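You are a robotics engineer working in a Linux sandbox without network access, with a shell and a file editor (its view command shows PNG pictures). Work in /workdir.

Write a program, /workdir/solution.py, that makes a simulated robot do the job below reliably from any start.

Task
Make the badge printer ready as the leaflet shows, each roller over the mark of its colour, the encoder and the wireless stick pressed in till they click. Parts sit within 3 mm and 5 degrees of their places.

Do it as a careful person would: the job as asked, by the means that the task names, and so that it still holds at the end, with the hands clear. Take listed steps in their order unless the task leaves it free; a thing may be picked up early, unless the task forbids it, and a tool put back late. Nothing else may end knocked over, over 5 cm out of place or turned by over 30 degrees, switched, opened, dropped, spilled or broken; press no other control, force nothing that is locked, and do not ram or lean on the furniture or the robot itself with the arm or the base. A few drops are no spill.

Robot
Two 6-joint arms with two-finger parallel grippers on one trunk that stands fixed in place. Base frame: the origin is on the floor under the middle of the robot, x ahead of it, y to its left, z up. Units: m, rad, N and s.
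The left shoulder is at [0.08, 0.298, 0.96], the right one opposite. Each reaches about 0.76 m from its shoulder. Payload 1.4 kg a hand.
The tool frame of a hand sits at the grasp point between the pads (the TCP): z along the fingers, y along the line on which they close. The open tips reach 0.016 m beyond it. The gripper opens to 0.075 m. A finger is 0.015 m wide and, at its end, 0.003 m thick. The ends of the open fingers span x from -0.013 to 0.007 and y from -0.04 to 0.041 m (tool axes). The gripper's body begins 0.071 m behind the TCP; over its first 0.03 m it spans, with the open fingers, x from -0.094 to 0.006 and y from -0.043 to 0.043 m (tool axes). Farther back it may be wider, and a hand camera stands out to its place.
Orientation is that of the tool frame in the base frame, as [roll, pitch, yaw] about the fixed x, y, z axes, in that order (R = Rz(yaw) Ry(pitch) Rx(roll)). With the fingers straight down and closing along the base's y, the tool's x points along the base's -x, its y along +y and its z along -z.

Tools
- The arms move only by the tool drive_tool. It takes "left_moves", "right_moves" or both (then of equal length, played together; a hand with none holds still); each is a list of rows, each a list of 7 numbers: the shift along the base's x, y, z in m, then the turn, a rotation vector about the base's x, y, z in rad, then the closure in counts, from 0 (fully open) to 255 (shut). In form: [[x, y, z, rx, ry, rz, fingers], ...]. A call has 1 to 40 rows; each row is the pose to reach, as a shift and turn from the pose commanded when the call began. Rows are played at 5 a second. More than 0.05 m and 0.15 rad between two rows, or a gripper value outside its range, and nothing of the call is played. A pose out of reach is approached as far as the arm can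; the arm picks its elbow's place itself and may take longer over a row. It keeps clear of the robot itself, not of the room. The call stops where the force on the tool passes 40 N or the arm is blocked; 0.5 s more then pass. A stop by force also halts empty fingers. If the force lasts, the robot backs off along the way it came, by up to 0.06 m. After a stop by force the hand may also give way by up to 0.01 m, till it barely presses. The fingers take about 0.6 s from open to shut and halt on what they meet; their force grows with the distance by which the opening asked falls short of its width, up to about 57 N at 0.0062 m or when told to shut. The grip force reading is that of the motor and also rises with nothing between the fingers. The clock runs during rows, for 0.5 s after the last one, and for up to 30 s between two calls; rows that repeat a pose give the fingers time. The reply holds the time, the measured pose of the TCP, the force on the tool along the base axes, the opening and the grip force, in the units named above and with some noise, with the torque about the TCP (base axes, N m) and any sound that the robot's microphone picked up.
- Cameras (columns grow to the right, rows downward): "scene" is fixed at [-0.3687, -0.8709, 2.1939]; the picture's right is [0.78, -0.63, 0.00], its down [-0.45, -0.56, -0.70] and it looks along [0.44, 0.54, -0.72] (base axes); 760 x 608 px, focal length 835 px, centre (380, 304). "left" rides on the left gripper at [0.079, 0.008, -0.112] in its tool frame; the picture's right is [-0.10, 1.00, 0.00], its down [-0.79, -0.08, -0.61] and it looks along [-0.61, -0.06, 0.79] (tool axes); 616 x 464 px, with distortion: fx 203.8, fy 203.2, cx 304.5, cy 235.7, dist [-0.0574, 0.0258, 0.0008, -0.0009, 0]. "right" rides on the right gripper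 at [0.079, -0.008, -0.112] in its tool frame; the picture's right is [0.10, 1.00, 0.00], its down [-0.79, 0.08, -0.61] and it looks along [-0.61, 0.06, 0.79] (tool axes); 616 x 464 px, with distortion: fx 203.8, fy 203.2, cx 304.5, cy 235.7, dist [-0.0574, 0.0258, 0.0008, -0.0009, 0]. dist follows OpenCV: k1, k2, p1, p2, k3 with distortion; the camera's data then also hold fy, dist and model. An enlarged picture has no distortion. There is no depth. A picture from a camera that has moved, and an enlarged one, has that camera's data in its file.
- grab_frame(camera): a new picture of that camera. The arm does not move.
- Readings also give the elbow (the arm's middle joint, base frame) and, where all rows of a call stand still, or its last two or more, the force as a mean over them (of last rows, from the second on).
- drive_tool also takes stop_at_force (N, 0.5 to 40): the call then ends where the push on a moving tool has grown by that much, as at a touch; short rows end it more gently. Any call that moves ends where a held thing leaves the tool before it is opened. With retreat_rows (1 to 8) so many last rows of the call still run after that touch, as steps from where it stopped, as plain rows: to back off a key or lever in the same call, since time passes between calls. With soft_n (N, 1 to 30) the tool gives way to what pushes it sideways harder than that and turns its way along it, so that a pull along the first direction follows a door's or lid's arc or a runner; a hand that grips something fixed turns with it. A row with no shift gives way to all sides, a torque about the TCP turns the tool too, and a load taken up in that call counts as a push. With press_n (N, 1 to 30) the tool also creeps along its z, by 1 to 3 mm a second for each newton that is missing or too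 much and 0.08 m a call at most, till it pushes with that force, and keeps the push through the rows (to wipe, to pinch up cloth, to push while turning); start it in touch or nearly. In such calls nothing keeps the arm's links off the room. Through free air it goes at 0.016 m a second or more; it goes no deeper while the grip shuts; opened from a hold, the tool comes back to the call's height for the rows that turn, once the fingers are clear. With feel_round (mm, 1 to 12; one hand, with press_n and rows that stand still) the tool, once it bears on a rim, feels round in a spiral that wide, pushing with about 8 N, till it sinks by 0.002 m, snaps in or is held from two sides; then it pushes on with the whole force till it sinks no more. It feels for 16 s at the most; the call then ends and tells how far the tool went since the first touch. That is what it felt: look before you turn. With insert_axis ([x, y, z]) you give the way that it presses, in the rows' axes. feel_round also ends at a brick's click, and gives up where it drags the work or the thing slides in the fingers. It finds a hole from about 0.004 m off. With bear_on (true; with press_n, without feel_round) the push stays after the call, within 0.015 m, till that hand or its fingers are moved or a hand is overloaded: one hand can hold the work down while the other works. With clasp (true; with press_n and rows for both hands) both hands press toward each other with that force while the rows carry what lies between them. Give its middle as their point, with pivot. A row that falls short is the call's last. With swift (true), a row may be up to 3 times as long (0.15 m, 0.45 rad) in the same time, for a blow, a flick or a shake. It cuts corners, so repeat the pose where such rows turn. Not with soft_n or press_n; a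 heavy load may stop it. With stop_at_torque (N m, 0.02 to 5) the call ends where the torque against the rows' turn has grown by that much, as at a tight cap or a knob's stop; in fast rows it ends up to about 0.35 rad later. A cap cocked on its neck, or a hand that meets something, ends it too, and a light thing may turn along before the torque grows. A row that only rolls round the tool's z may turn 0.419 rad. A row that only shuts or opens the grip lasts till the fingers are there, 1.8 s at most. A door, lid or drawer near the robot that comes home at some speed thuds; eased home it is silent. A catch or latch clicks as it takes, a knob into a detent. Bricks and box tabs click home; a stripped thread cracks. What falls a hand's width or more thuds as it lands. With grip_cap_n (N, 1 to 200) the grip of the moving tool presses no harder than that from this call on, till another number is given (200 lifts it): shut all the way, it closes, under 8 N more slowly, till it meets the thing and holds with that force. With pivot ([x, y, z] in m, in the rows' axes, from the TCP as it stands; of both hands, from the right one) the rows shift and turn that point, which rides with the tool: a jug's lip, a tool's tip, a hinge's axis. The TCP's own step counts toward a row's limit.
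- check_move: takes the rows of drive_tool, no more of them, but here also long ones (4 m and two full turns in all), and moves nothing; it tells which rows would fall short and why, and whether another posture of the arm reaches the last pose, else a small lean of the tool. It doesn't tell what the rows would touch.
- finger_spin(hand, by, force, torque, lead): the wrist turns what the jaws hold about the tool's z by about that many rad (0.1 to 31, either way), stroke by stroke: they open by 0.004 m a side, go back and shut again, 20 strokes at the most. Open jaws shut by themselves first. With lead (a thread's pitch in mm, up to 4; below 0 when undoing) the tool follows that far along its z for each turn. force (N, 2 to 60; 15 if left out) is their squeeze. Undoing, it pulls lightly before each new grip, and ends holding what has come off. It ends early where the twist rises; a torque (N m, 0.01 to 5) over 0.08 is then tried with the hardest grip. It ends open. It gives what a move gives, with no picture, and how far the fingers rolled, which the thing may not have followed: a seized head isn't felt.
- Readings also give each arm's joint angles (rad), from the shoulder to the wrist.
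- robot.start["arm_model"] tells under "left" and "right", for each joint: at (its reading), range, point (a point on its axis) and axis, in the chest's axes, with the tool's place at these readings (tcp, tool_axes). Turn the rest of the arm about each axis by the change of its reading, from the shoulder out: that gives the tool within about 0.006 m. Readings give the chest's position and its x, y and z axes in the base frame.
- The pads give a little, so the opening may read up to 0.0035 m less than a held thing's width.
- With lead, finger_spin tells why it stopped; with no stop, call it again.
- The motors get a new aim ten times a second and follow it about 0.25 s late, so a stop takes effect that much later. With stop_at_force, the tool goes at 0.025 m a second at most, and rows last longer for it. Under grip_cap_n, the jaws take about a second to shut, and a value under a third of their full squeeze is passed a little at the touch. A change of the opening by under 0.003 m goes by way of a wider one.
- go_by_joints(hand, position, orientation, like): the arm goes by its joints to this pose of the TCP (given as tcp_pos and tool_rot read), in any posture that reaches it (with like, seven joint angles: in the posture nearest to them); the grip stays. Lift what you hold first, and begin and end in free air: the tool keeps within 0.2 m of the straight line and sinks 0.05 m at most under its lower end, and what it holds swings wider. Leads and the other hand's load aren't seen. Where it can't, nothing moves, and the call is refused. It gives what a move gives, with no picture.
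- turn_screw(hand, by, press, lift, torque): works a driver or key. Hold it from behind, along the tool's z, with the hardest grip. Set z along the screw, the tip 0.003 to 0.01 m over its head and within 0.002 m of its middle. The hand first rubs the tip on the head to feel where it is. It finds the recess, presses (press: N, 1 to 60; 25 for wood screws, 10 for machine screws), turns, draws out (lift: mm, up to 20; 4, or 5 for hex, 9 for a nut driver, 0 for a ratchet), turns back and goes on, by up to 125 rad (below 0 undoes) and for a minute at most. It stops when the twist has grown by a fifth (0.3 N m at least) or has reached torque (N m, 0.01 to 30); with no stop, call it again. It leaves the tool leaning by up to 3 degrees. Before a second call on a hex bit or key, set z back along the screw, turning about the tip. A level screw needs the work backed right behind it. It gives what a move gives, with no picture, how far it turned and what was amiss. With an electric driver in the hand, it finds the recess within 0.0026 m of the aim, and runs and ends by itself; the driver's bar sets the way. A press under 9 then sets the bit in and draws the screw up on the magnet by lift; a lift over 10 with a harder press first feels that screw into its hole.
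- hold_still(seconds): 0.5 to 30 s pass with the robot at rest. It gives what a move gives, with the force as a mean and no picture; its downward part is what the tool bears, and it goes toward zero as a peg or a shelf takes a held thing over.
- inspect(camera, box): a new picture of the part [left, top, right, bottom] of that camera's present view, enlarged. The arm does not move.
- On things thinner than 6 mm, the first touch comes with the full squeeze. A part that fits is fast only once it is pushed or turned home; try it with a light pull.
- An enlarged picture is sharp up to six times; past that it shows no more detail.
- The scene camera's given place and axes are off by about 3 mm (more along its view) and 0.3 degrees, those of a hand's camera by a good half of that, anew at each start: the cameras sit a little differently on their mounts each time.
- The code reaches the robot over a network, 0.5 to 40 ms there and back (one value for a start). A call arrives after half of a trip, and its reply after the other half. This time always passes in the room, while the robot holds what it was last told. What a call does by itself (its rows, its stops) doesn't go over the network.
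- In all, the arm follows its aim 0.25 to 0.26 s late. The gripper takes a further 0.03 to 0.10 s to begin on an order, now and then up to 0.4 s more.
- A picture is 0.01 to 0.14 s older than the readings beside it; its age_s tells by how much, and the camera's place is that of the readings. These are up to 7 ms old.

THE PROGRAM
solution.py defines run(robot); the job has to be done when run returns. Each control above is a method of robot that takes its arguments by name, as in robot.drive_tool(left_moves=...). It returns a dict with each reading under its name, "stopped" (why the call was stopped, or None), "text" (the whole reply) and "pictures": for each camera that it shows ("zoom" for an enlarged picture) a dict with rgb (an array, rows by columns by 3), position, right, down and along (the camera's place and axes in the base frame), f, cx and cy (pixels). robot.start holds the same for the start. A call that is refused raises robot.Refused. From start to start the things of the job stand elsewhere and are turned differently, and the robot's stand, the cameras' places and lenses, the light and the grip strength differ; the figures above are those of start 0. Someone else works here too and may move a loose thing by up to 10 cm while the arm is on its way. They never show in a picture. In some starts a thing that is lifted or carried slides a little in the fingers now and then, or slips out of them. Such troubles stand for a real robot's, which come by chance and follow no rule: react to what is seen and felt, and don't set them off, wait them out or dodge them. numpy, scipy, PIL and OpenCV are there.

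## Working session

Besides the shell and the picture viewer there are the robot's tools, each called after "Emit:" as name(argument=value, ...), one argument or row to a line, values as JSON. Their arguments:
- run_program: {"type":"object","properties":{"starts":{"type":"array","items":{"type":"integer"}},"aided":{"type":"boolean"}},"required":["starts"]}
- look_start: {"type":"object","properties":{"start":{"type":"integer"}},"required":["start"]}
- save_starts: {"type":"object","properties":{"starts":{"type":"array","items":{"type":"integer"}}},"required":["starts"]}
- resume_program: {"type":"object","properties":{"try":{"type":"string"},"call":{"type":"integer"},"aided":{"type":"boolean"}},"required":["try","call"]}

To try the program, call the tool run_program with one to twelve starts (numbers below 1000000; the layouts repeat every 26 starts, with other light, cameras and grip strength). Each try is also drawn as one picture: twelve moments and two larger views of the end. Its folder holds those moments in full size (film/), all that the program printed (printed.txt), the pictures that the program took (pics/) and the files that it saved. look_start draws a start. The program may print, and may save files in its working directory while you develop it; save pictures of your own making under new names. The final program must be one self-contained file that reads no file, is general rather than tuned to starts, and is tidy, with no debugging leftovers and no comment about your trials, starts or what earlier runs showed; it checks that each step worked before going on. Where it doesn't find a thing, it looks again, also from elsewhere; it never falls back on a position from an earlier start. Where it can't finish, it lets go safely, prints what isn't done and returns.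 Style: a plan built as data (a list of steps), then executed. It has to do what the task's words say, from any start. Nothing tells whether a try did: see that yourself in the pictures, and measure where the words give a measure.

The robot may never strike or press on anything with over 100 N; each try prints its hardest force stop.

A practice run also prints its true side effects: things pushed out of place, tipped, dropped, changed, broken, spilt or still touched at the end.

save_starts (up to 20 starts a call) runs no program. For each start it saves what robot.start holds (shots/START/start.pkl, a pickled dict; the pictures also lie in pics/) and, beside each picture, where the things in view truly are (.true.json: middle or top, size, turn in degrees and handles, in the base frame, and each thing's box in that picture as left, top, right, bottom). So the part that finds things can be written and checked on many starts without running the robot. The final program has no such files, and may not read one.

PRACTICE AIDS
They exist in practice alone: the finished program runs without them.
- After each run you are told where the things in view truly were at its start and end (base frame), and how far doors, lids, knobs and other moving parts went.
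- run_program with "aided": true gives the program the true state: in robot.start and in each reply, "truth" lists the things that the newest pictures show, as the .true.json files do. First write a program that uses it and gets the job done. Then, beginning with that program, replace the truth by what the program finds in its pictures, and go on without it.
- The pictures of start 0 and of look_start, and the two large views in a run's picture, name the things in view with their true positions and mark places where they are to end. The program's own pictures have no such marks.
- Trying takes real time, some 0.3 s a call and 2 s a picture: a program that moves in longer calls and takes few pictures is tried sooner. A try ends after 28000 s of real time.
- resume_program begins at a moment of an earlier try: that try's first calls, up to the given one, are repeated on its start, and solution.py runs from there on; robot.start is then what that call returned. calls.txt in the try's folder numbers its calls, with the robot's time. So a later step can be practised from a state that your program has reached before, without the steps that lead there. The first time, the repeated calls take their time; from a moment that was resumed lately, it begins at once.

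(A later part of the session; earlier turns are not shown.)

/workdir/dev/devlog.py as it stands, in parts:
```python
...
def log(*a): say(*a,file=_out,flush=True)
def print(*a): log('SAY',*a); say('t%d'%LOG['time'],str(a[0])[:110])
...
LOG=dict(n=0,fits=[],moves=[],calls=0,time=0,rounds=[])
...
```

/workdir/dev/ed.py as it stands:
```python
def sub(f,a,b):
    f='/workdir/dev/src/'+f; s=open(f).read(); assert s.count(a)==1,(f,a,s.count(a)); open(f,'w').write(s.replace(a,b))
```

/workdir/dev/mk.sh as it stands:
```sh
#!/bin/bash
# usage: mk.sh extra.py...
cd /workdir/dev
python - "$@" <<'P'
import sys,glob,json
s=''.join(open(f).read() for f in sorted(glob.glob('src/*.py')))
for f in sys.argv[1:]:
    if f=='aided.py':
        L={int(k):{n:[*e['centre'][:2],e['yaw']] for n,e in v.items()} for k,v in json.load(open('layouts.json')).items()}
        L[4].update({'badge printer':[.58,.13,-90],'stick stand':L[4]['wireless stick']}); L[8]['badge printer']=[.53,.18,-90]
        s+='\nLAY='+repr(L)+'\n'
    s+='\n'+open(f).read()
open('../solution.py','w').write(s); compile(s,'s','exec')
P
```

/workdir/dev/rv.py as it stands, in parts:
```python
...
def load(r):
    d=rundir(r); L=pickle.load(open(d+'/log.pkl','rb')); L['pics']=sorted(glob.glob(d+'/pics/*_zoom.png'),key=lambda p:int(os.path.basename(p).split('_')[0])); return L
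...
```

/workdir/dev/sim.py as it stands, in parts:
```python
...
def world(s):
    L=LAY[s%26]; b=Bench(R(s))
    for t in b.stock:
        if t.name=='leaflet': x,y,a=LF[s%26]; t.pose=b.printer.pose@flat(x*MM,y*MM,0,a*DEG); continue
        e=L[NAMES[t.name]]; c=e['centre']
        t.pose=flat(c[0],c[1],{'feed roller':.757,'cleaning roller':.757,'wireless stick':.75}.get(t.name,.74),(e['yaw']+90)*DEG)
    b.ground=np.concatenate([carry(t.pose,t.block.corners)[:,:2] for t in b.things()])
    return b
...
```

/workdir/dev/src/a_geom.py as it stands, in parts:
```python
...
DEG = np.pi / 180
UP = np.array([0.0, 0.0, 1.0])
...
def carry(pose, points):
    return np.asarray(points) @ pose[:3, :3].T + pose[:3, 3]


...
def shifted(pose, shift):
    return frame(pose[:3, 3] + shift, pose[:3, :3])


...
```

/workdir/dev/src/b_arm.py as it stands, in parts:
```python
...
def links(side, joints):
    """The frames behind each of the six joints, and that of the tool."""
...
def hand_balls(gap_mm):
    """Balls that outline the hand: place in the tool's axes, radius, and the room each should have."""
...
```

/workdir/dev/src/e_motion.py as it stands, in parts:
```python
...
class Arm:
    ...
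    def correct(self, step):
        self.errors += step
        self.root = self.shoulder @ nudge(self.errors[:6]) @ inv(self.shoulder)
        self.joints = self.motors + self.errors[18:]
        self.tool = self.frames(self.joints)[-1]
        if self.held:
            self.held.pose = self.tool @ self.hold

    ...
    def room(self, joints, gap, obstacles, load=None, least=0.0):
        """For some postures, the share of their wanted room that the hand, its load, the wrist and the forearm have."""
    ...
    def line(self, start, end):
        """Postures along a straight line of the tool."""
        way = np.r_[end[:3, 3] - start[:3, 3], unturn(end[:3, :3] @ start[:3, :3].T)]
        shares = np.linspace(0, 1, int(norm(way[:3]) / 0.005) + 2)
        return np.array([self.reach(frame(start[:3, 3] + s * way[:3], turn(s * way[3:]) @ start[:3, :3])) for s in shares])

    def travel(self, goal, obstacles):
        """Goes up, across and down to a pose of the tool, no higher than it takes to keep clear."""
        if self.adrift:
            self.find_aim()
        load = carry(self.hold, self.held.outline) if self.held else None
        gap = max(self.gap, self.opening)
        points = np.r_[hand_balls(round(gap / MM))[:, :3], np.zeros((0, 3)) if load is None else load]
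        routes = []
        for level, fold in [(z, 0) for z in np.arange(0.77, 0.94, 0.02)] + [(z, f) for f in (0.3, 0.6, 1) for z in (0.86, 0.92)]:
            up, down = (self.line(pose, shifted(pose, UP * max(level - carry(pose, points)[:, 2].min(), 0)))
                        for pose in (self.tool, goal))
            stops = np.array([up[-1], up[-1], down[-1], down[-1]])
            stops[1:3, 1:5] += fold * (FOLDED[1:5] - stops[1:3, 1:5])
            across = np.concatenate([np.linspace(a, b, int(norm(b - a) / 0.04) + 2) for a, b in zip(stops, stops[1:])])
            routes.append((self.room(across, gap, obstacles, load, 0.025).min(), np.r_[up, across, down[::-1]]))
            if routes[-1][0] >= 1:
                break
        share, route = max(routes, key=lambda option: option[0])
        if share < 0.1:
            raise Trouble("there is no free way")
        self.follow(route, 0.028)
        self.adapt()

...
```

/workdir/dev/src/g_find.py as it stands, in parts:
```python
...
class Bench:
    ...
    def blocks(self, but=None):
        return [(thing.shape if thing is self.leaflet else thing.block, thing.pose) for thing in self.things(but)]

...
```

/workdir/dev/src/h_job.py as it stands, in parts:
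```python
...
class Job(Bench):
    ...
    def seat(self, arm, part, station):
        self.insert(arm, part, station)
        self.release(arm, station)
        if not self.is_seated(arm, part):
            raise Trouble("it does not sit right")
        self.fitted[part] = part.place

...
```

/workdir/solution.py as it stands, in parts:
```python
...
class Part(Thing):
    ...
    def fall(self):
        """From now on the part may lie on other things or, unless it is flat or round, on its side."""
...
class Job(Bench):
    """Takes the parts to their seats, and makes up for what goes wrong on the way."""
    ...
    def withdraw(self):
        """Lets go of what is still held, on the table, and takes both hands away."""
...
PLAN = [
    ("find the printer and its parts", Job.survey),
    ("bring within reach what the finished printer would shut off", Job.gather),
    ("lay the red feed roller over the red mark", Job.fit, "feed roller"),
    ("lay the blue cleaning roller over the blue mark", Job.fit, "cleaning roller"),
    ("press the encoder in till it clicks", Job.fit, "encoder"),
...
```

```bash
cd /workdir/dev; cat > t66.py <<'E'
from t53 import *
b=world(23); p=b.parts['card stack']
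for q in b.parts.values():
    if q is p: break
    q.pose=q.seat()
arm=b.arms[1]; arm.motors=np.radians([26,45,61,64,-23,-63]); arm.correct(0); arm.gap=.02; arm.opening=0
goal=shifted(links(-1,np.radians([21,54,114,-69,45,90]))[-1],(-.008,-.006,.049))
print(goal[:3,3]); gap=.02; points=hand_balls(20)[:,:3]; obstacles=b.blocks(p)
for level in np.arange(.77,.94,.04):
    up, down = (arm.line(pose, shifted(pose, UP * max(level - carry(pose, points)[:, 2].min(), 0))) for pose in (arm.tool, goal))
    across=np.linspace(up[-1],down[-1],12)
    print('%.2f'%level,np.round(down[-1]/DEG),arm.room(across,gap,obstacles,None,.025))
E
python t66.py
```

```text
[ 0.56 -0.21  0.88]
0.77 [ 21.  42. 120. -63.  45.  90.] [ 0.69  0.15 -0.59 -1.15 -1.58 -1.81 -1.88 -1.88 -1.88 -1.26 -0.74  0.47]
0.81 [ 21.  42. 120. -63.  45.  90.] [ 0.69  0.15 -0.59 -1.15 -1.58 -1.81 -1.88 -1.88 -1.88 -1.26 -0.74  0.47]
0.85 [ 21.  41. 120. -62.  45.  90.] [ 1.    0.24 -0.51 -1.16 -1.68 -1.86 -1.88 -1.88 -1.73 -0.97 -0.52  0.52]
0.89 [ 21.  32. 120. -53.  45.  90.] [ 1.    1.    0.22 -0.43 -0.93 -1.28 -1.55 -1.45 -0.83  0.01  0.76  1.  ]
0.93 [ 21.  23. 120. -44.  45.  90.] [ 1.    1.    0.65  0.18 -0.23 -0.41 -0.43 -0.25  0.16  0.82  1.    1.  ]
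```

```bash
cd /workdir/dev; python - <<'E'
from ed import sub
sub('e_motion.py','for f in (0.3, 0.6, 1) for z in (0.86, 0.92)]','for z in (0.86, 0.92, 1.0) for f in (0, 0.3, 0.6, 1)]')
E
head -5 ../runs/031_start21/calls.txt | cut -c1-150; sed -n 186,190p ../runs/031_start21/calls.txt | cut -c1-150; tail -1 ../runs/031_start21/calls.txt | cut -c1-150; cat >> devlog.py <<'E'
# ---- snapshots for resuming
ARM_KEYS='aim motors lens grey mount sticking sag gap opening grip angles adrift errors'.split()
THING_KEYS='pose merit fell_at handled misses shoves skids'.split()
def snapshot(job):
    return dict(calls=LOG['calls'],cov=job.belief.covariance.copy(),slots={m.name:s for m,s in job.belief.slots.items()},ground=job.ground,
        arms={a.name:{k:copy(getattr(a,k)) for k in ARM_KEYS} for a in job.arms},
        things={t.name:dict({k:copy(getattr(t,k)) for k in THING_KEYS if hasattr(t,k)},load={p.name:v for p,v in t.load.items()}) for t in job.stock})
def restore(job,s):
    by={m.name:m for m in job.stock+job.arms}
    job.belief.covariance,job.belief.slots,job.ground=s['cov'],{by[n]:v for n,v in s['slots'].items()},s['ground']
    for n,d in s['things'].items():
        t=by[n]; t.load.clear(); t.load.update({by[p]:v for p,v in d.pop('load').items()})
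        if d.get('fell_at') is not None and hasattr(t,'fall'): t.pose=np.eye(4); t.fall()
        vars(t).update(d)
    for n,d in s['arms'].items(): vars(by[n]).update(d); by[n].correct(0)
_expose=Job.expose
def expose(self,part):
    if not any(a.held for a in self.arms): LOG.setdefault('snaps',{})[LOG['calls']]=dict(snapshot(self),part=part.name)
    return _expose(self,part)
Job.expose=expose
RESUME=None
def resume(robot):
    folder,call,first,last=RESUME
    class Dummy: start=pickle.load(open('/workdir/shots/0/start.pkl','rb'))
    job=Job(Dummy)
    for a in job.arms: a.robot=robot
    restore(job,pickle.load(open('/workdir/runs/%s/log.pkl'%folder,'rb'))['snaps'][call]); LOG['calls']=call
    try:
        for _,action,*arguments in PLAN[first:last]: action(job,*arguments)
    except (Trouble,Stuck) as t: print('Stopped',t)
    job.withdraw()
def run(robot):
    try: (resume if RESUME else _run)(robot)
    except Exception: say(traceback.format_exc()[-600:])
    finally: pickle.dump({k:v for k,v in LOG.items() if k!='job'},open('log.pkl','wb'))
E
cat > mkres.sh <<'E'
#!/bin/bash
# usage: mkres.sh RUN CALL FIRST LAST [python]
cd /workdir/dev; ./mk.sh devlog.py; printf "RESUME=('%s',%s,%s,%s)\n%s\n" "$1" $2 $3 $4 "$5" >> ../solution.py
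E
chmod +x mkres.sh; cat fake.py | head -30
```

```text
1 1.1 s go_by_joints
2 2.5 s hold_still
3 2.5 s inspect
4 2.6 s inspect
5 7.3 s drive_tool
186 400.6 s drive_tool
187 403.5 s drive_tool
188 403.6 s inspect
189 438.3 s drive_tool
190 441.2 s drive_tool
373 1213.5 s drive_tool
# a crude stand-in robot for smoke tests: perfect arms, blank pictures, a survey that knows
import sys,pickle,os,json,numpy as np
N=int(sys.argv[1]); sys.argv=sys.argv[:1]
import sim
os.chdir('/tmp'); g={}; exec(compile(open('/workdir/solution.py').read(),'/workdir/solution.py','exec'),g); globals().update({k:v for k,v in g.items() if not k.startswith('__')})
class R:
    class Refused(Exception): pass
    def __init__(s,n):
        s.start=pickle.load(open('/workdir/shots/%d/start.pkl'%n,'rb'))
        s.T={h:frame(s.start[h+'_tcp_pos'],from_angles(s.start[h+'_tool_rot'])) for h in SIDES}; s.aim=dict(s.T); s.gap={h:.075 for h in SIDES}; s.t=0
    def reply(s):
        r=dict(time=s.t,stopped=None,text='time snap')
        for h in SIDES: r.update({h+'_tcp_pos':s.T[h][:3,3].tolist(),h+'_tool_rot':to_angles(s.T[h]),h+'_finger_gap':s.gap[h],h+'_wrist_force':[0,0,0],h+'_joint angles':[0]*7})
        return r
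    def go_by_joints(s,hand,position,orientation,like): s.T[hand]=s.aim[hand]=frame(position,from_angles(orientation)); return s.reply()
    def hold_still(s,seconds): return s.reply()
    def inspect(s,camera,box):
        k=616/(box[2]-box[0]); p=dict(s.start['pictures'][camera]); p.update(rgb=np.zeros((462,616,3),np.uint8),f=p['f']*k,cx=(p['cx']-box[0])*k,cy=(p['cy']-box[1])*k); return dict(s.reply(),pictures=dict(zoom=p))
    def drive_tool(s,left_moves=None,right_moves=None,**k):
        h='left' if left_moves else 'right'; rows=np.array(left_moves or right_moves); assert 0<len(rows)<=40
        d=np.diff(np.r_[np.zeros((1,7)),rows],axis=0); assert norm(d[:,:3],axis=1).max()<.05 and norm(d[:,3:6],axis=1).max()<.15,d
        a=s.aim[h]; s.T[h]=s.aim[h]=frame(a[:3,3]+rows[-1,:3],turn(rows[-1,3:6])@a[:3,:3]); s.t+=len(rows)*.2+.5
        s.gap[h]=.075*(1-rows[-1,6]/255) if rows[-1,6]<255 else g.get('WIDTH',0); return s.reply()
g['_align' if '_align' in g else 'align']=lambda views,shape,prior,cov,others=(),**k: Fit(prior,np.linalg.inv(spread(.1,.1)),.9,100)
pm=g['plan_move']
def pm2(*a):
    m=pm(*a); g['WIDTH']=m.held_width if m else 0; return m
g['plan_move']=pm2
W={t.name:t.pose for t in sim.world(N).stock}
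def study(self,views):
```

```bash
cd /workdir/dev; ./mk.sh devlog.py; echo "TURNS=3; ENTRIES=7; PLAN=PLAN[:10]" >> ../solution.py; timeout 100 python fake.py 0 | tail -3
```

```text
t743 card weight: it does not go in
t766 Stopped: too many attempts have failed. Not done: lay the weight on the cards
```

Emit:
run_program(
  starts=[21,49],
  aided=true,
)

```text
start 21: the program ran to its end; ended at 647 s after 282 calls; force stops 0; side effects: none; picture: runs/032_start21/film.png
truly, at the start (base frame, m): feed roller middle [0.498, 0.133, 0.757], turned -97.0 degrees; cleaning roller middle [0.504, 0.18, 0.757], turned -97.0 degrees; ribbon cassette middle [0.552, 0.349, 0.754], turned -110.0 degrees; printer hood middle [0.75, 0.368, 0.78], turned 98.0 degrees; card hopper middle [0.619, -0.377, 0.766], turned -77.0 degrees; blank card stack middle [0.484, -0.288, 0.75], turned 118.0 degrees; card weight middle [0.408, -0.117, 0.75], turned 96.0 degrees; hopper lid middle [0.489, -0.414, 0.751], turned -180.0 degrees; card catcher middle [0.728, -0.323, 0.754], turned -7.0 degrees; card encoder middle [0.401, 0.08, 0.75], turned 73.0 degrees; wireless stick middle [0.478, -0.009, 0.769], turned -102.0 degrees; roller rest middle [0.501, 0.156, 0.752], turned -97.0 degrees
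truly, at the end (base frame, m): feed roller middle [0.63, 0.006, 0.815], turned -90.0 degrees; cleaning roller middle [0.63, -0.047, 0.815], turned -90.0 degrees; ribbon cassette middle [0.63, -0.021, 0.843], turned -90.0 degrees; printer hood middle [0.629, -0.021, 0.842], turned 90.0 degrees; card hopper middle [0.631, -0.151, 0.828], turned -90.0 degrees; blank card stack middle [0.631, -0.15, 0.816], turned 90.0 degrees; card weight middle [0.632, -0.15, 0.836], turned 90.0 degrees; hopper lid middle [0.489, -0.414, 0.751], turned -180.0 degrees; card catcher middle [0.728, -0.323, 0.754], turned -7.0 degrees; card encoder middle [0.63, -0.02, 0.812], turned 90.0 degrees; wireless stick middle [0.478, -0.009, 0.769], turned -102.0 degrees
t640 The printer is ready.

start 49: the program ran to its end; ended at 643 s after 292 calls; force stops 0; side effects: none; picture: runs/032_start49/film.png
truly, at the start (base frame, m): feed roller middle [0.44, 0.086, 0.757], turned -102.0 degrees; cleaning roller middle [0.45, 0.133, 0.757], turned -102.0 degrees; ribbon cassette middle [0.394, 0.361, 0.754], turned 107.0 degrees; printer hood middle [0.635, 0.254, 0.78], turned -164.0 degrees; card hopper middle [0.451, -0.298, 0.766], turned 76.0 degrees; blank card stack middle [0.382, -0.027, 0.75], turned -37.0 degrees; card weight middle [0.567, -0.378, 0.75], turned 127.0 degrees; hopper lid middle [0.519, -0.539, 0.751], turned -179.0 degrees; card catcher middle [0.724, -0.407, 0.754], turned -147.0 degrees; card encoder middle [0.482, 0.011, 0.75], turned 12.0 degrees; wireless stick middle [0.45, -0.193, 0.769], turned -79.0 degrees; stick stand middle [0.45, -0.193, 0.749], turned -79.0 degrees; badge printer middle [0.58, -0.07, 0.79], turned -90.0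 degrees; roller rest middle [0.445, 0.109, 0.752], turned -102.0 degrees
truly, at the end (base frame, m): feed roller middle [0.581, -0.044, 0.815], turned -90.0 degrees; cleaning roller middle [0.581, -0.096, 0.815], turned -90.0 degrees; ribbon cassette middle [0.58, -0.071, 0.843], turned 90.0 degrees; printer hood middle [0.58, -0.071, 0.842], turned 90.0 degrees; card hopper middle [0.58, -0.201, 0.828], turned 90.0 degrees; blank card stack middle [0.581, -0.202, 0.816], turned -90.0 degrees; card weight middle [0.581, -0.201, 0.836], turned 90.0 degrees; hopper lid middle [0.519, -0.539, 0.751], turned -179.0 degrees; card catcher middle [0.724, -0.407, 0.754], turned -147.0 degrees; card encoder middle [0.58, -0.07, 0.812], turned -90.0 degrees; wireless stick middle [0.45, -0.193, 0.769], turned -79.0 degrees; stick stand middle [0.45, -0.193, 0.749], turned -79.0 degrees
t637 The printer is ready.
```

```bash
cd /workdir/runs; for r in 032_start21 032_start49; do echo $r; awk '/PLAN card stack/{f=1} f' $r/log.txt | awk '/PLAN hopper lid/{exit} 1' | grep -av '  pic' | cut -c1-190; done
```

```text
032_start21
PLAN card stack right cost9.0 w54 gap 72 tilt40u q[ 22  50  90  36  39 -98] -> tilt50d q[ -6  32 112  -8 -21 -18] to [529.9 -284.6 783.0] STAND c205 26.0s
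  r p28 dq[10.5 -11.2 49.0 -8.1 33.1 -108.1] miss[0.1 0.4 -0.3 0.2 -0.2 0.6] mm[-0.5 0.6 -2.1] gap72.6 t454 c207 
  r p8 dq[-0.4 5.5 0.8 -6.6 -0.0 -0.8] miss[0.0 -0.2 0.4 -0.4 -0.0 -0.4] mm[-0.6 0.1 -0.1] gap72.6 t457 c209 
  r p8 dq[-0.2 3.6 -0.7 -2.7 0.0 0.4] miss[-0.0 -0.0 0.4 -0.4 -0.0 -0.2] mm[-1.1 -0.6 -1.1] gap72.6 t460 c211 
  r p5 dq[0.1 0.0 0.0 -0.3 0.4 0.0] miss[-0.0 0.1 0.0 -0.0 -0.1 -0.0] mm[-0.2 0.1 -0.8] gap72.6 t461 c212 
  fingers 0.0 -> 53.6
  r p8 dq[-0.1 -5.8 0.4 5.3 -0.0 -0.1] miss[0.0 0.1 -0.1 -0.0 -0.0 0.1] mm[0.4 0.5 -0.3] gap53.6 t467 c214 
RELEASE cost0.8 gap62 dropNone at[529.9 -284.6 -67.5] wanted [529.9 -284.6 -67.5]
  r p28 dq[-27.7 -16.8 20.5 -44.9 -60.7 80.9] miss[-0.0 0.2 0.0 0.3 0.8 0.2] mm[-1.2 -2.2 -2.5] gap53.6 t477 c217 
  r p8 dq[-0.0 2.4 0.9 -3.6 -0.7 -0.6] miss[0.1 0.2 -0.3 0.6 0.2 -0.2] mm[-0.3 -0.3 -1.6] gap53.6 t479 c220 
  r p4 dq[0.1 1.8 0.1 -1.9 0.0 0.0] miss[-0.0 0.1 -0.2 0.3 -0.0 -0.1] mm[-0.1 -0.2 -0.4] gap53.6 t482 c221 
  fingers 62.6 -> 62.8
  r p8 dq[-0.1 -11.5 -3.1 14.6 -0.0 -0.0] miss[0.0 -0.1 -0.2 -0.1 0.1 0.0] mm[1.5 -0.0 2.0] gap62.8 t487 c223 
PLAN card stack right cost5.3 w20 gap 38 tilt50u q[ 24  58  74  52  50 -88] -> tilt90d q[ 30  66  85 -57  70  92] to [636.6 -141.7 831.8]  c224 29.2s
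  r p28 dq[29.8 24.2 -36.7 60.9 70.6 -69.4] miss[-0.1 -0.1 0.6 -0.7 -0.8 -0.0] mm[-1.2 -0.5 -3.8] gap37.6 t524 c226 
  r p8 dq[0.3 4.3 1.2 -4.8 0.7 0.6] miss[-0.1 -0.4 0.4 -0.5 -0.5 -0.3] mm[-0.1 -0.0 -0.2] gap37.6 t527 c228 
  r p8 dq[0.3 9.5 -0.5 -8.3 0.4 0.5] miss[-0.1 -0.1 -0.1 0.1 -0.3 0.1] mm[0.4 0.0 0.4] gap37.6 t530 c230 
  fingers 0.0 -> 19.6
  r p8 dq[-0.1 -5.1 0.5 4.6 0.0 -0.1] miss[-0.1 0.4 0.3 -0.2 -0.0 -0.1] mm[-1.8 -1.6 -3.8] gap19.6 t536 c232 
RELEASE cost4.5 gap28 drop0.03 at[636.7 -141.6 0.7] wanted [636.6 -141.7 0.7]
  r p28 dq[5.9 3.7 13.5 -104.4 21.8 182.2] miss[0.0 0.4 -0.0 0.8 0.4 0.0] mm[-1.2 -1.1 -5.6] gap19.6 t556 c236 REL[-1.5 -2.0 68.3 -0.7 1.0 -0.4]
  r p8 dq[0.1 2.9 -1.0 -3.3 -0.5 -0.1] miss[-0.1 0.1 0.1 0.7 -0.4 -0.1] mm[-0.0 -0.0 -4.2] gap19.6 t559 c238 REL[-0.2 0.0 50.4 -0.6 0.9 0.4]
  r p5 dq[0.0 0.0 0.0 -1.1 0.0 0.6] miss[-0.0 0.0 0.0 -0.2 0.0 -0.2] mm[-0.1 -0.1 -0.0] gap19.6 t561 c240 REL[0.3 0.6 54.3 0.2 -0.3 0.3]
  r p5 dq[0.0 -0.4 0.0 1.1 0.0 0.6] miss[-0.0 -0.5 -0.0 -0.2 -0.0 0.2] mm[0.8 0.6 5.8] gap19.6 t563 c241 REL[1.6 1.5 61.3 0.8 -0.8 0.3]
  r p5 dq[0.0 0.0 0.0 2.0 0.2 0.9] miss[0.0 0.1 -0.1 -0.6 0.2 -0.0] mm[0.1 -0.0 1.8] gap19.6 t564 c242 REL[0.9 0.5 57.6 0.8 -0.2 -0.1]
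  r p5 dq[0.0 0.0 0.0 0.8 -0.2 0.4] miss[0.1 0.0 -0.0 0.7 -0.0 0.6] mm[-0.3 0.4 -1.7] gap19.6 t566 c244 REL[0.6 1.2 53.5 0.8 0.4 0.1]
  r p5 dq[0.0 0.0 0.0 -0.4 0.1 -0.2] miss[0.0 0.0 -0.0 0.2 0.3 -0.1] mm[-0.5 -0.5 -0.7] gap19.6 t568 c245 REL[0.0 0.1 53.8 0.6 0.3 -0.3]
  r p5 dq[0.0 0.0 -0.3 0.0 0.0 0.0] miss[-0.1 -0.1 0.1 0.2 -0.1 0.1] mm[-0.2 -0.6 -0.5] gap19.6 t569 c246 REL[0.8 0.1 54.9 0.8 0.2 -0.2]
  r p4 dq[0.0 1.0 0.0 0.0 0.0 0.0] miss[-0.1 0.1 -0.1 -0.2 -0.0 -0.3] mm[0.2 -0.4 -0.5] gap19.6 t572 c248 REL[-0.5 -1.3 44.5 0.1 1.1 -0.3]
  r p4 dq[0.1 1.8 -1.0 -0.7 0.1 0.1] miss[0.0 -0.1 0.1 0.9 0.0 0.2] mm[-0.6 -0.1 -2.4] gap19.6 t574 c249 REL[-0.8 -0.2 32.8 -0.2 1.8 -0.3]
  r p4 dq[-0.0 0.6 -0.5 -0.1 -0.0 -0.0] miss[-0.0 0.0 0.1 0.0 -0.0 -0.1] mm[-0.3 -0.4 -1.0] gap19.6 t576 c250 REL[-0.3 -0.4 28.9 -0.4 2.0 -0.3]
  fingers 28.6 -> 28.8
  r p8 dq[2.6 -1.3 2.2 0.6 2.6 1.6] miss[-0.0 -0.2 0.0 0.3 -0.1 -0.1] mm[0.2 0.3 0.5] gap28.8 t580 c253 
  r p8 dq[-0.1 -7.3 2.6 4.7 -0.1 -0.0] miss[0.0 -0.3 -0.2 0.0 -0.0 -0.1] mm[0.8 0.9 3.3] gap28.8 t583 c254 
DONE card stack True [0.0 0.0 0.0 -0.0 0.0 -0.0] t583
PLAN card weight right cost1.5 w28 gap 46 tilt40d q[ 32  28 118  -2  16  22] -> tilt40d q[17 53 50 40 10 14] to [636.8 -141.6 821.9]  c255 0.3s
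  r p28 dq[-0.0 -35.9 25.8 52.5 -57.2 -77.2] miss[0.2 0.4 -0.3 0.3 0.9 1.0] mm[0.6 -0.2 -0.8] gap45.6 t592 c257 
  r p8 dq[-0.2 6.9 1.8 -8.9 -1.2 -1.1] miss[0.2 0.3 -0.1 -0.1 -0.0 -0.2] mm[-0.6 1.1 -1.6] gap45.6 t595 c259 
  r p8 dq[-0.2 3.4 0.7 -4.3 0.2 0.2] miss[0.1 0.0 0.0 0.1 -0.0 -0.1] mm[-0.9 0.4 -0.5] gap45.6 t598 c261 
  fingers 0.0 -> 27.6
  r p8 dq[-0.1 -6.9 -1.1 8.1 -0.0 -0.1] miss[0.0 -0.0 0.0 -0.2 -0.1 0.0] mm[0.7 0.8 0.6] gap27.6 t603 c263 
RELEASE cost0.8 gap36 drop0.0 at[636.7 -141.6 0.7] wanted [636.8 -141.6 0.7]
  r p28 dq[-15.6 31.6 -81.7 51.5 -5.0 -6.9] miss[-0.1 -0.9 0.4 -0.4 -0.3 -0.0] mm[0.9 0.6 7.5] gap27.6 t610 c265 REL[1.7 1.0 60.4 0.5 -0.8 0.1]
  r p8 dq[-0.1 -2.1 10.4 -10.6 -0.0 -1.0] miss[0.0 0.4 -0.5 0.3 0.1 -0.1] mm[0.5 0.1 -1.1] gap27.6 t614 c267 REL[0.6 -0.0 34.0 -0.2 0.1 0.0]
  r p4 dq[0.0 0.8 0.0 0.0 0.0 0.0] miss[-0.0 -0.7 -0.0 0.0 -0.1 0.0] mm[1.1 0.3 6.7] gap27.6 t617 c269 REL[0.4 -0.3 31.8 -0.4 0.4 -0.1]
  r p4 dq[0.1 0.3 1.5 -1.8 0.0 0.0] miss[-0.0 -0.4 -0.1 0.0 0.1 -0.0] mm[1.0 -0.3 4.1] gap27.6 t619 c270 REL[1.1 -0.3 27.0 -0.3 -0.0 -0.2]
  r p4 dq[0.1 0.2 1.8 -1.9 0.0 0.1] miss[-0.1 -0.2 0.1 -0.1 -0.1 -0.1] mm[0.6 -0.9 1.6] gap27.6 t621 c271 REL[0.7 -0.9 19.6 -0.2 -0.2 -0.1]
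  r p4 dq[0.1 0.4 1.4 -1.7 0.1 0.1] miss[0.0 -0.4 0.6 -0.6 0.0 -0.0] mm[-0.1 0.1 1.3] gap27.6 t624 c272 REL[0.1 0.1 12.0 -0.1 -0.6 -0.1]
  r p4 dq[0.0 0.5 1.1 -1.6 0.0 0.0] miss[-0.0 0.2 -0.4 0.3 -0.0 -0.0] mm[0.9 -0.2 0.6] gap27.6 t626 c273 REL[0.9 -0.2 3.6 -0.1 -0.6 -0.1]
  r p4 dq[0.1 0.2 1.0 -1.2 0.0 0.0] miss[-0.2 -0.2 -0.4 0.0 -0.1 -0.1] mm[2.3 -0.6 3.8] gap27.6 t628 c274 REL[2.5 -0.6 1.9 0.1 -1.0 -0.1]
  r p4 dq[0.1 -0.3 1.5 -1.1 0.1 0.1] miss[-0.0 -0.4 -0.2 0.4 -0.0 -0.0] mm[0.5 0.1 4.5] gap27.6 t630 c275 REL[0.7 0.2 2.5 0.1 -1.3 -0.1]
  r p8 push5 dq[0.0 0.1 0.2 -0.3 0.0 0.0] miss[-0.0 -0.1 0.2 -0.7 -0.0 -0.0] mm[1.8 0.5 1.1] gap27.6 t633 c276 REL[2.7 0.7 1.7 0.3 -1.9 -0.1]
  r p4 dq[0.0 -0.4 1.7 -1.2 0.0 0.0] miss[0.0 -0.3 -0.1 -0.4 0.1 -0.1] mm[2.3 0.6 4.3] gap27.6 t636 c277 REL[2.6 0.7 2.4 0.4 -2.6 -0.0]
  fingers 36.6 -> 36.6
  r p8 dq[-0.0 -2.4 -4.9 7.3 -0.0 -0.0] miss[0.0 -0.3 0.7 -0.7 -0.0 -0.0] mm[-0.4 0.5 -0.2] gap36.6 t640 c280 
DONE card weight True [-0.0 -0.0 0.0 0.0 0.0 0.0] t640
SAY The printer is ready.
  r p28 dq[-66.7 -47.8 48.9 27.4 -11.1 -13.6] miss[-0.1 0.0 -0.3 0.4 -0.1 -0.2] mm[-0.3 -0.1 1.2] gap36.6 t647 c282 
032_start49
PLAN card stack right cost8.9 w54 gap 72 tilt40u q[ 59  57  74  56  39 -85] -> tilt50d q[ 27  45  79  52 -51 -84] to [384.4 14.4 783.0] STAND c212 27.9s
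  r p28 dq[53.6 -0.6 33.7 -3.9 37.6 -88.0] miss[-0.1 -0.2 0.2 -0.0 -0.3 -0.1] mm[-0.1 -0.7 -0.2] gap72.2 t448 c214 
  r p8 dq[-0.1 4.8 1.0 -5.8 -0.0 -0.1] miss[0.0 0.0 -0.1 0.1 -0.0 0.2] mm[-0.3 0.0 0.0] gap72.2 t451 c216 
  r p8 dq[-0.0 3.1 -0.3 -2.7 0.1 -0.1] miss[-0.0 0.1 -0.1 0.0 -0.1 0.0] mm[0.3 0.3 -0.2] gap72.2 t453 c218 
  fingers 0.0 -> 53.7
  r p8 dq[0.0 -5.0 0.3 4.7 -0.0 0.0] miss[-0.1 0.5 -0.0 0.3 0.0 -0.1] mm[-0.7 -2.1 -3.2] gap53.7 t459 c220 
RELEASE cost0.8 gap62 dropNone at[384.4 14.4 22.5] wanted [384.4 14.4 22.5]
  r p28 dq[-31.7 -10.6 3.0 -5.5 -89.6 1.3] miss[-0.1 -0.1 -0.0 0.4 0.7 0.4] mm[0.1 -2.5 -0.8] gap53.7 t467 c222 
  r p8 dq[0.0 1.9 0.9 -3.2 -0.9 -0.6] miss[0.0 -0.0 0.1 -0.2 0.6 0.2] mm[1.0 -0.9 -1.2] gap53.7 t469 c225 
  r p4 dq[0.2 1.0 0.6 -1.8 0.0 0.2] miss[-0.0 -0.2 0.4 -0.4 -0.0 0.2] mm[-0.2 -0.4 0.2] gap53.7 t472 c226 
  fingers 62.7 -> 62.7
  r p8 dq[0.0 -7.1 -4.3 11.3 0.0 0.1] miss[-0.0 -0.2 0.0 0.2 -0.0 -0.0] mm[-0.3 -0.2 1.1] gap62.7 t476 c228 
PLAN card stack left cost5.2 w20 gap 38 tilt50u q[-69  50  88  37 -51  93] -> tilt90d q[-53  78  53 -43 -14  90] to [588.3 -193.5 831.4]  c229 30.9s
  r p28 dq[-77.3 -37.4 24.2 6.2 50.6 83.1] miss[-0.0 0.2 -0.4 0.2 0.1 -0.1] mm[0.6 -1.2 1.3] gap62.7 t516 c231 
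  l p28 dq[-118.3 35.9 -13.5 -15.5 -50.6 93.8] miss[0.1 0.1 0.3 -0.6 0.5 0.2] mm[0.1 0.7 -3.1] gap37.6 t528 c233 
  l p8 dq[-0.5 5.8 -0.6 -4.1 0.1 -1.2] miss[0.1 0.1 0.1 -0.5 0.1 0.2] mm[0.6 -0.2 -1.5] gap37.6 t531 c235 
  l p8 dq[-0.2 9.9 -0.2 -9.1 -0.0 -0.4] miss[-0.1 0.2 -0.4 0.4 0.2 -0.4] mm[-0.4 -1.0 -0.5] gap37.6 t534 c237 
  fingers 0.0 -> 19.7
  l p8 dq[0.1 -5.5 0.5 5.0 0.0 0.1] miss[0.0 0.0 0.3 0.4 -0.1 0.3] mm[-0.6 2.6 -0.9] gap19.7 t540 c239 
RELEASE cost3.9 gap28 drop0.03 at[588.2 -193.0 0.7] wanted [588.3 -193.5 0.6]
  l p28 dq[16.0 24.8 -29.8 -85.0 36.9 -1.5] miss[0.0 0.3 0.4 0.2 -0.3 0.0] mm[-0.3 2.3 -7.1] gap19.7 t549 c241 REL[0.6 -1.7 66.9 0.8 -1.2 -179.7]
  l p8 dq[0.1 2.8 -2.0 -2.4 0.2 -0.1] miss[-0.1 -0.3 0.5 0.7 0.2 0.2] mm[-1.6 -0.6 -2.8] gap19.7 t551 c243 REL[1.7 0.6 52.0 -0.6 1.3 179.7]
  l p5 dq[0.0 0.0 -0.7 0.3 -0.7 -0.3] miss[-0.1 -0.1 0.0 -0.2 -0.2 -0.1] mm[-0.2 -0.2 2.1] gap19.7 t553 c245 REL[-0.1 1.0 57.6 0.3 0.3 -179.5]
  l p5 dq[0.0 0.0 0.0 0.7 0.0 0.2] miss[-0.0 0.0 -0.1 0.3 -0.0 -0.1] mm[0.0 -0.2 -0.9] gap19.7 t555 c246 REL[-0.1 1.0 54.1 1.0 -1.1 -179.5]
  l p5 dq[0.0 0.0 0.0 -0.2 0.0 0.4] miss[0.0 0.0 0.0 0.1 0.1 0.1] mm[0.2 0.2 -0.8] gap19.7 t556 c247 REL[-0.4 0.8 54.7 0.4 -1.6 -179.6]
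  l p5 dq[0.0 0.3 0.0 -1.4 0.0 -0.8] miss[-0.0 0.4 -0.1 0.3 -0.1 0.0] mm[-0.4 0.4 -5.7] gap19.7 t558 c249 REL[-0.1 -0.0 49.2 0.9 -0.2 -179.5]
  l p5 dq[0.0 -0.3 0.0 -0.4 0.0 0.0] miss[0.0 0.2 0.0 0.1 0.0 0.0] mm[-0.1 0.5 -3.1] gap19.7 t560 c250 REL[-0.3 0.1 51.9 0.4 0.3 -179.5]
  l p5 dq[0.0 0.0 0.0 -0.5 0.0 -0.4] miss[-0.0 0.0 -0.0 -0.3 0.0 0.1] mm[-0.2 -0.2 1.1] gap19.7 t562 c251 REL[-0.1 0.5 55.0 -0.0 1.7 -179.5]
  l p5 dq[0.0 -0.4 0.0 0.9 0.0 -0.3] miss[0.1 -0.4 -0.0 -0.1 -0.0 -0.1] mm[1.0 -0.1 5.1] gap19.7 t563 c253 REL[-1.5 0.9 60.2 0.4 2.0 -179.4]
  l p5 dq[0.0 0.8 0.0 -0.7 0.4 1.0] miss[0.0 -0.3 0.0 0.2 0.2 -0.1] mm[0.3 -0.5 2.4] gap19.7 t565 c254 REL[-0.7 1.6 57.4 0.5 -1.0 180.0]
  l p5 dq[0.0 0.4 0.0 -0.4 0.0 0.4] miss[-0.0 0.4 0.0 0.0 -0.0 -0.2] mm[-0.6 0.5 -4.8] gap19.7 t567 c255 REL[0.2 0.5 50.1 0.3 -0.2 180.0]
  l p5 dq[0.0 -0.7 0.0 0.7 -0.5 0.0] miss[-0.0 -0.3 -0.0 -0.4 0.0 0.0] mm[0.1 -0.6 5.5] gap19.7 t569 c257 REL[-0.6 1.6 60.8 -1.2 1.3 -179.7]
  l p5 dq[0.0 0.3 0.0 0.5 0.0 0.3] miss[0.1 -0.2 -0.2 -0.2 0.1 0.1] mm[1.0 -0.2 4.0] gap19.7 t570 c258 REL[-1.3 1.2 59.2 -1.4 0.4 -179.7]
  l p5 dq[0.0 0.5 0.0 -0.6 0.0 -0.9] miss[-0.1 -0.1 -0.0 0.4 -0.1 0.1] mm[-0.6 -0.9 0.2] gap19.7 t572 c259 REL[-0.1 1.5 55.1 -0.4 1.2 -179.7]
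  l p4 dq[0.0 0.8 0.0 0.0 0.0 0.0] miss[-0.1 0.1 -0.0 0.0 -0.0 0.1] mm[-0.5 -0.3 -1.2] gap19.7 t575 c261 REL[1.0 0.4 43.8 0.3 -0.0 -179.7]
  l p4 dq[0.1 1.7 -1.2 -0.5 0.1 -0.0] miss[-0.1 -0.3 0.4 -0.2 -0.1 -0.1] mm[-1.1 -0.0 1.4] gap19.7 t577 c262 REL[1.1 0.0 36.2 0.3 0.2 -179.7]
  l p4 dq[0.1 1.3 -1.1 -0.2 0.1 -0.0] miss[-0.1 0.5 -0.5 -0.2 -0.1 0.0] mm[-0.4 -0.7 -2.2] gap19.7 t579 c263 REL[0.4 0.7 28.0 0.1 0.3 -179.7]
  fingers 28.7 -> 28.7
  l p8 dq[-0.5 -4.0 9.7 -5.7 -0.5 0.0] miss[-0.1 0.2 -0.8 0.0 -0.3 -0.0] mm[0.9 -1.4 2.7] gap28.7 t584 c266 
  l p8 dq[0.1 -7.0 3.9 3.0 0.1 -0.0] miss[0.0 -0.0 0.0 -0.4 0.1 -0.0] mm[-0.1 -0.1 1.7] gap28.7 t586 c267 
DONE card stack True [-0.0 -0.0 0.0 -0.0 0.0 0.0] t586
PLAN card weight right cost0.6 w28 gap 46 tilt30d q[-13  55  60  47 -24 -49] -> tilt30d q[11 47 57 49  5  7] to [588.2 -193.2 821.5]  c268 0.3s
  l p28 dq[103.3 -67.8 35.0 114.8 14.6 -90.6] miss[-0.4 -0.0 0.2 -0.0 0.0 -0.2] mm[1.3 -1.9 -0.5] gap28.7 t597 c270 
  r p28 dq[37.2 50.3 -43.5 -12.6 -23.8 -48.7] miss[0.0 -0.0 0.5 -0.1 0.1 0.1] mm[-1.8 0.3 -1.9] gap45.7 t602 c271 
  r p8 dq[-0.1 3.5 2.2 -5.9 0.1 0.3] miss[-0.1 0.2 -0.4 0.4 -0.1 -0.1] mm[-0.3 -0.8 -0.5] gap45.7 t605 c273 
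  r p8 dq[-0.1 1.6 1.5 -3.3 0.1 -0.0] miss[0.0 0.1 -0.2 0.2 -0.0 -0.0] mm[0.5 0.3 0.3] gap45.7 t607 c275 
  fingers 0.0 -> 27.5
  r p8 dq[0.0 -3.5 -2.0 5.5 0.0 0.0] miss[-0.0 -0.2 0.4 -0.3 -0.0 -0.0] mm[-0.4 0.1 -0.1] gap27.5 t613 c277 
RELEASE cost0.2 gap36 drop0.0 at[588.1 -193.2 0.7] wanted [588.2 -193.2 0.7]
  r p28 dq[24.2 -7.8 -8.4 7.2 28.2 56.2] miss[0.0 -0.6 1.1 -0.9 -0.8 -0.7] mm[-1.0 1.8 -0.1] gap27.5 t618 c279 REL[1.1 -1.9 53.1 -0.3 -0.5 -179.0]
  r p8 dq[-0.0 1.2 1.7 -2.7 1.0 0.7] miss[-0.0 0.1 -0.4 0.2 0.2 0.1] mm[1.0 -0.4 1.5] gap27.5 t621 c281 REL[-1.1 0.4 36.5 0.3 -0.1 179.9]
  r p4 dq[0.0 1.2 0.0 0.0 0.0 0.0] miss[0.1 -0.2 0.0 -0.1 -0.0 -0.1] mm[0.4 0.6 2.1] gap27.5 t624 c283 REL[0.5 0.1 27.1 -1.1 -0.6 180.0]
  r p4 dq[0.0 0.5 1.2 -1.7 0.0 0.0] miss[0.0 -0.1 0.1 -0.3 0.0 0.0] mm[0.8 0.6 0.9] gap27.5 t626 c284 REL[-0.9 -0.6 19.0 -0.6 -0.5 180.0]
  r p4 dq[-0.0 0.2 1.8 -1.9 -0.0 -0.0] miss[-0.0 -0.1 -0.1 0.1 0.0 -0.0] mm[0.5 -0.3 1.2] gap27.5 t629 c285 REL[-0.5 0.3 11.3 -0.4 -0.5 180.0]
  r p4 dq[0.0 0.4 1.4 -1.8 0.0 0.0] miss[-0.0 -0.1 0.1 -0.1 0.0 0.0] mm[0.1 -0.3 0.5] gap27.5 t631 c286 REL[-0.2 0.3 2.7 -0.2 -0.5 179.9]
  r p4 dq[0.0 0.3 0.6 -0.9 0.0 0.0] miss[-0.0 -0.1 -0.5 0.3 -0.1 -0.0] mm[1.5 0.1 3.5] gap27.5 t633 c287 REL[-1.6 -0.1 1.6 0.2 -0.3 179.9]
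  fingers 36.5 -> 36.6
  r p8 dq[0.0 -1.9 -5.9 7.8 0.0 0.0] miss[-0.0 0.1 -0.1 0.2 -0.1 -0.1] mm[-0.5 0.0 -0.9] gap36.6 t637 c290 
DONE card weight True [1.0 -0.2 0.5 0.0 0.0 -0.1] t637
SAY The printer is ready.
  r p28 dq[-61.2 -45.1 49.1 11.7 -4.8 -7.6] miss[-0.2 0.3 -0.4 0.3 -0.3 -0.4] mm[0.1 -0.5 0.5] gap36.6 t643 c292 
```

```bash
cd /workdir/dev; cat top.py; python - <<'E'
import json
L=json.load(open('/workdir/dev/layouts.json'))
for s in ('7','8','11'):
    print(s); 
    for n,t in L[s].items(): print('   ',n,t['centre'],t['yaw'])
E
```

```text
from sim import *
def topview(b,extra=(),S=700):
    im=np.full((int(.75*S),int(1.3*S),3),235,np.uint8)
    px=lambda p: (int((0.72-p[1])*S),int((0.95-p[0])*S))
    for a in b.arms:
        for r in (.55,.65,.75): cv2.circle(im,px(a.shoulder[:3,3]),int(r*S),(180,180,180),1)
    for t in b.things():
        h=cv2.convexHull(np.array([px(p) for p in carry(t.pose,t.block.corners)]))
        cv2.polylines(im,[h],True,(0,0,0),1); cv2.putText(im,t.name.split()[-1][:4],px(t.pose[:3,3]),0,.4,(200,0,0))
    for sh,T,col in extra:
        cv2.polylines(im,[cv2.convexHull(np.array([px(p) for p in carry(T,sh.corners)]))],True,col,1)
    return im
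if __name__=='__main__':
    ims=[]
    for s in map(int,sys.argv[1:]):
        im=topview(world(s)); cv2.putText(im,str(s),(5,20),0,.7,(0,0,255),2); ims.append(im)
    cv2.imwrite('ov.png',np.vstack([np.hstack(ims[i:i+2]) for i in range(0,len(ims),2)]))
7
    feed roller [0.431, 0.06, 0.757] -116.0
    cleaning roller [0.452, 0.103, 0.757] -116.0
    ribbon cassette [0.486, 0.288, 0.754] -27.0
    printer hood [0.664, 0.257, 0.78] -90.0
    card hopper [0.388, -0.383, 0.766] -63.0
    blank card stack [0.716, -0.174, 0.75] -98.0
    card weight [0.52, -0.39, 0.75] -15.0
    hopper lid [0.424, -0.235, 0.751] 84.0
    card catcher [0.653, -0.386, 0.754] 151.0
    card encoder [0.569, -0.293, 0.75] 157.0
    wireless stick [0.468, -0.107, 0.769] -89.0
    roller rest [0.441, 0.081, 0.752] -116.0
    stick stand [0.468, -0.107, 0.749] -89.0
    badge printer [0.58, -0.07, 0.79] -90.0
8
    feed roller [0.34, 0.247, 0.757] -119.0
    cleaning roller [0.363, 0.289, 0.757] -119.0
    ribbon cassette [0.361, 0.505, 0.754] -145.0
    printer hood [0.584, 0.48, 0.78] -72.0
    card hopper [0.525, -0.152, 0.766] -26.0
    blank card stack [0.793, -0.162, 0.75] -61.0
    card weight [0.401, -0.257, 0.75] 28.0
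    hopper lid [0.32, -0.008, 0.751] 163.0
    card catcher [0.62, -0.267, 0.754] -1.0
    card encoder [0.483, 0.471, 0.75] -65.0
    wireless stick [0.39, 0.131, 0.769] -85.0
    roller rest [0.351, 0.268, 0.752] -119.0
    stick stand [0.39, 0.131, 0.749] -85.0
11
    feed roller [0.439, 0.416, 0.757] -97.0
    cleaning roller [0.445, 0.464, 0.757] -97.0
    ribbon cassette [0.42, 0.267, 0.754] -31.0
    printer hood [0.406, 0.604, 0.78] -121.0
    card hopper [0.431, -0.27, 0.766] -169.0
    blank card stack [0.594, -0.031, 0.75] -3.0
    card weight [0.597, -0.149, 0.75] 60.0
    hopper lid [0.382, 0.046, 0.751] 42.0
    card catcher [0.419, -0.144, 0.754] 55.0
    card encoder [0.686, 0.33, 0.75] -39.0
    wireless stick [0.408, 0.171, 0.769] -85.0
    roller rest [0.442, 0.44, 0.752] -97.0
    stick stand [0.408, 0.171, 0.749] -85.0
    badge printer [0.58, 0.23, 0.79] -90.0
```

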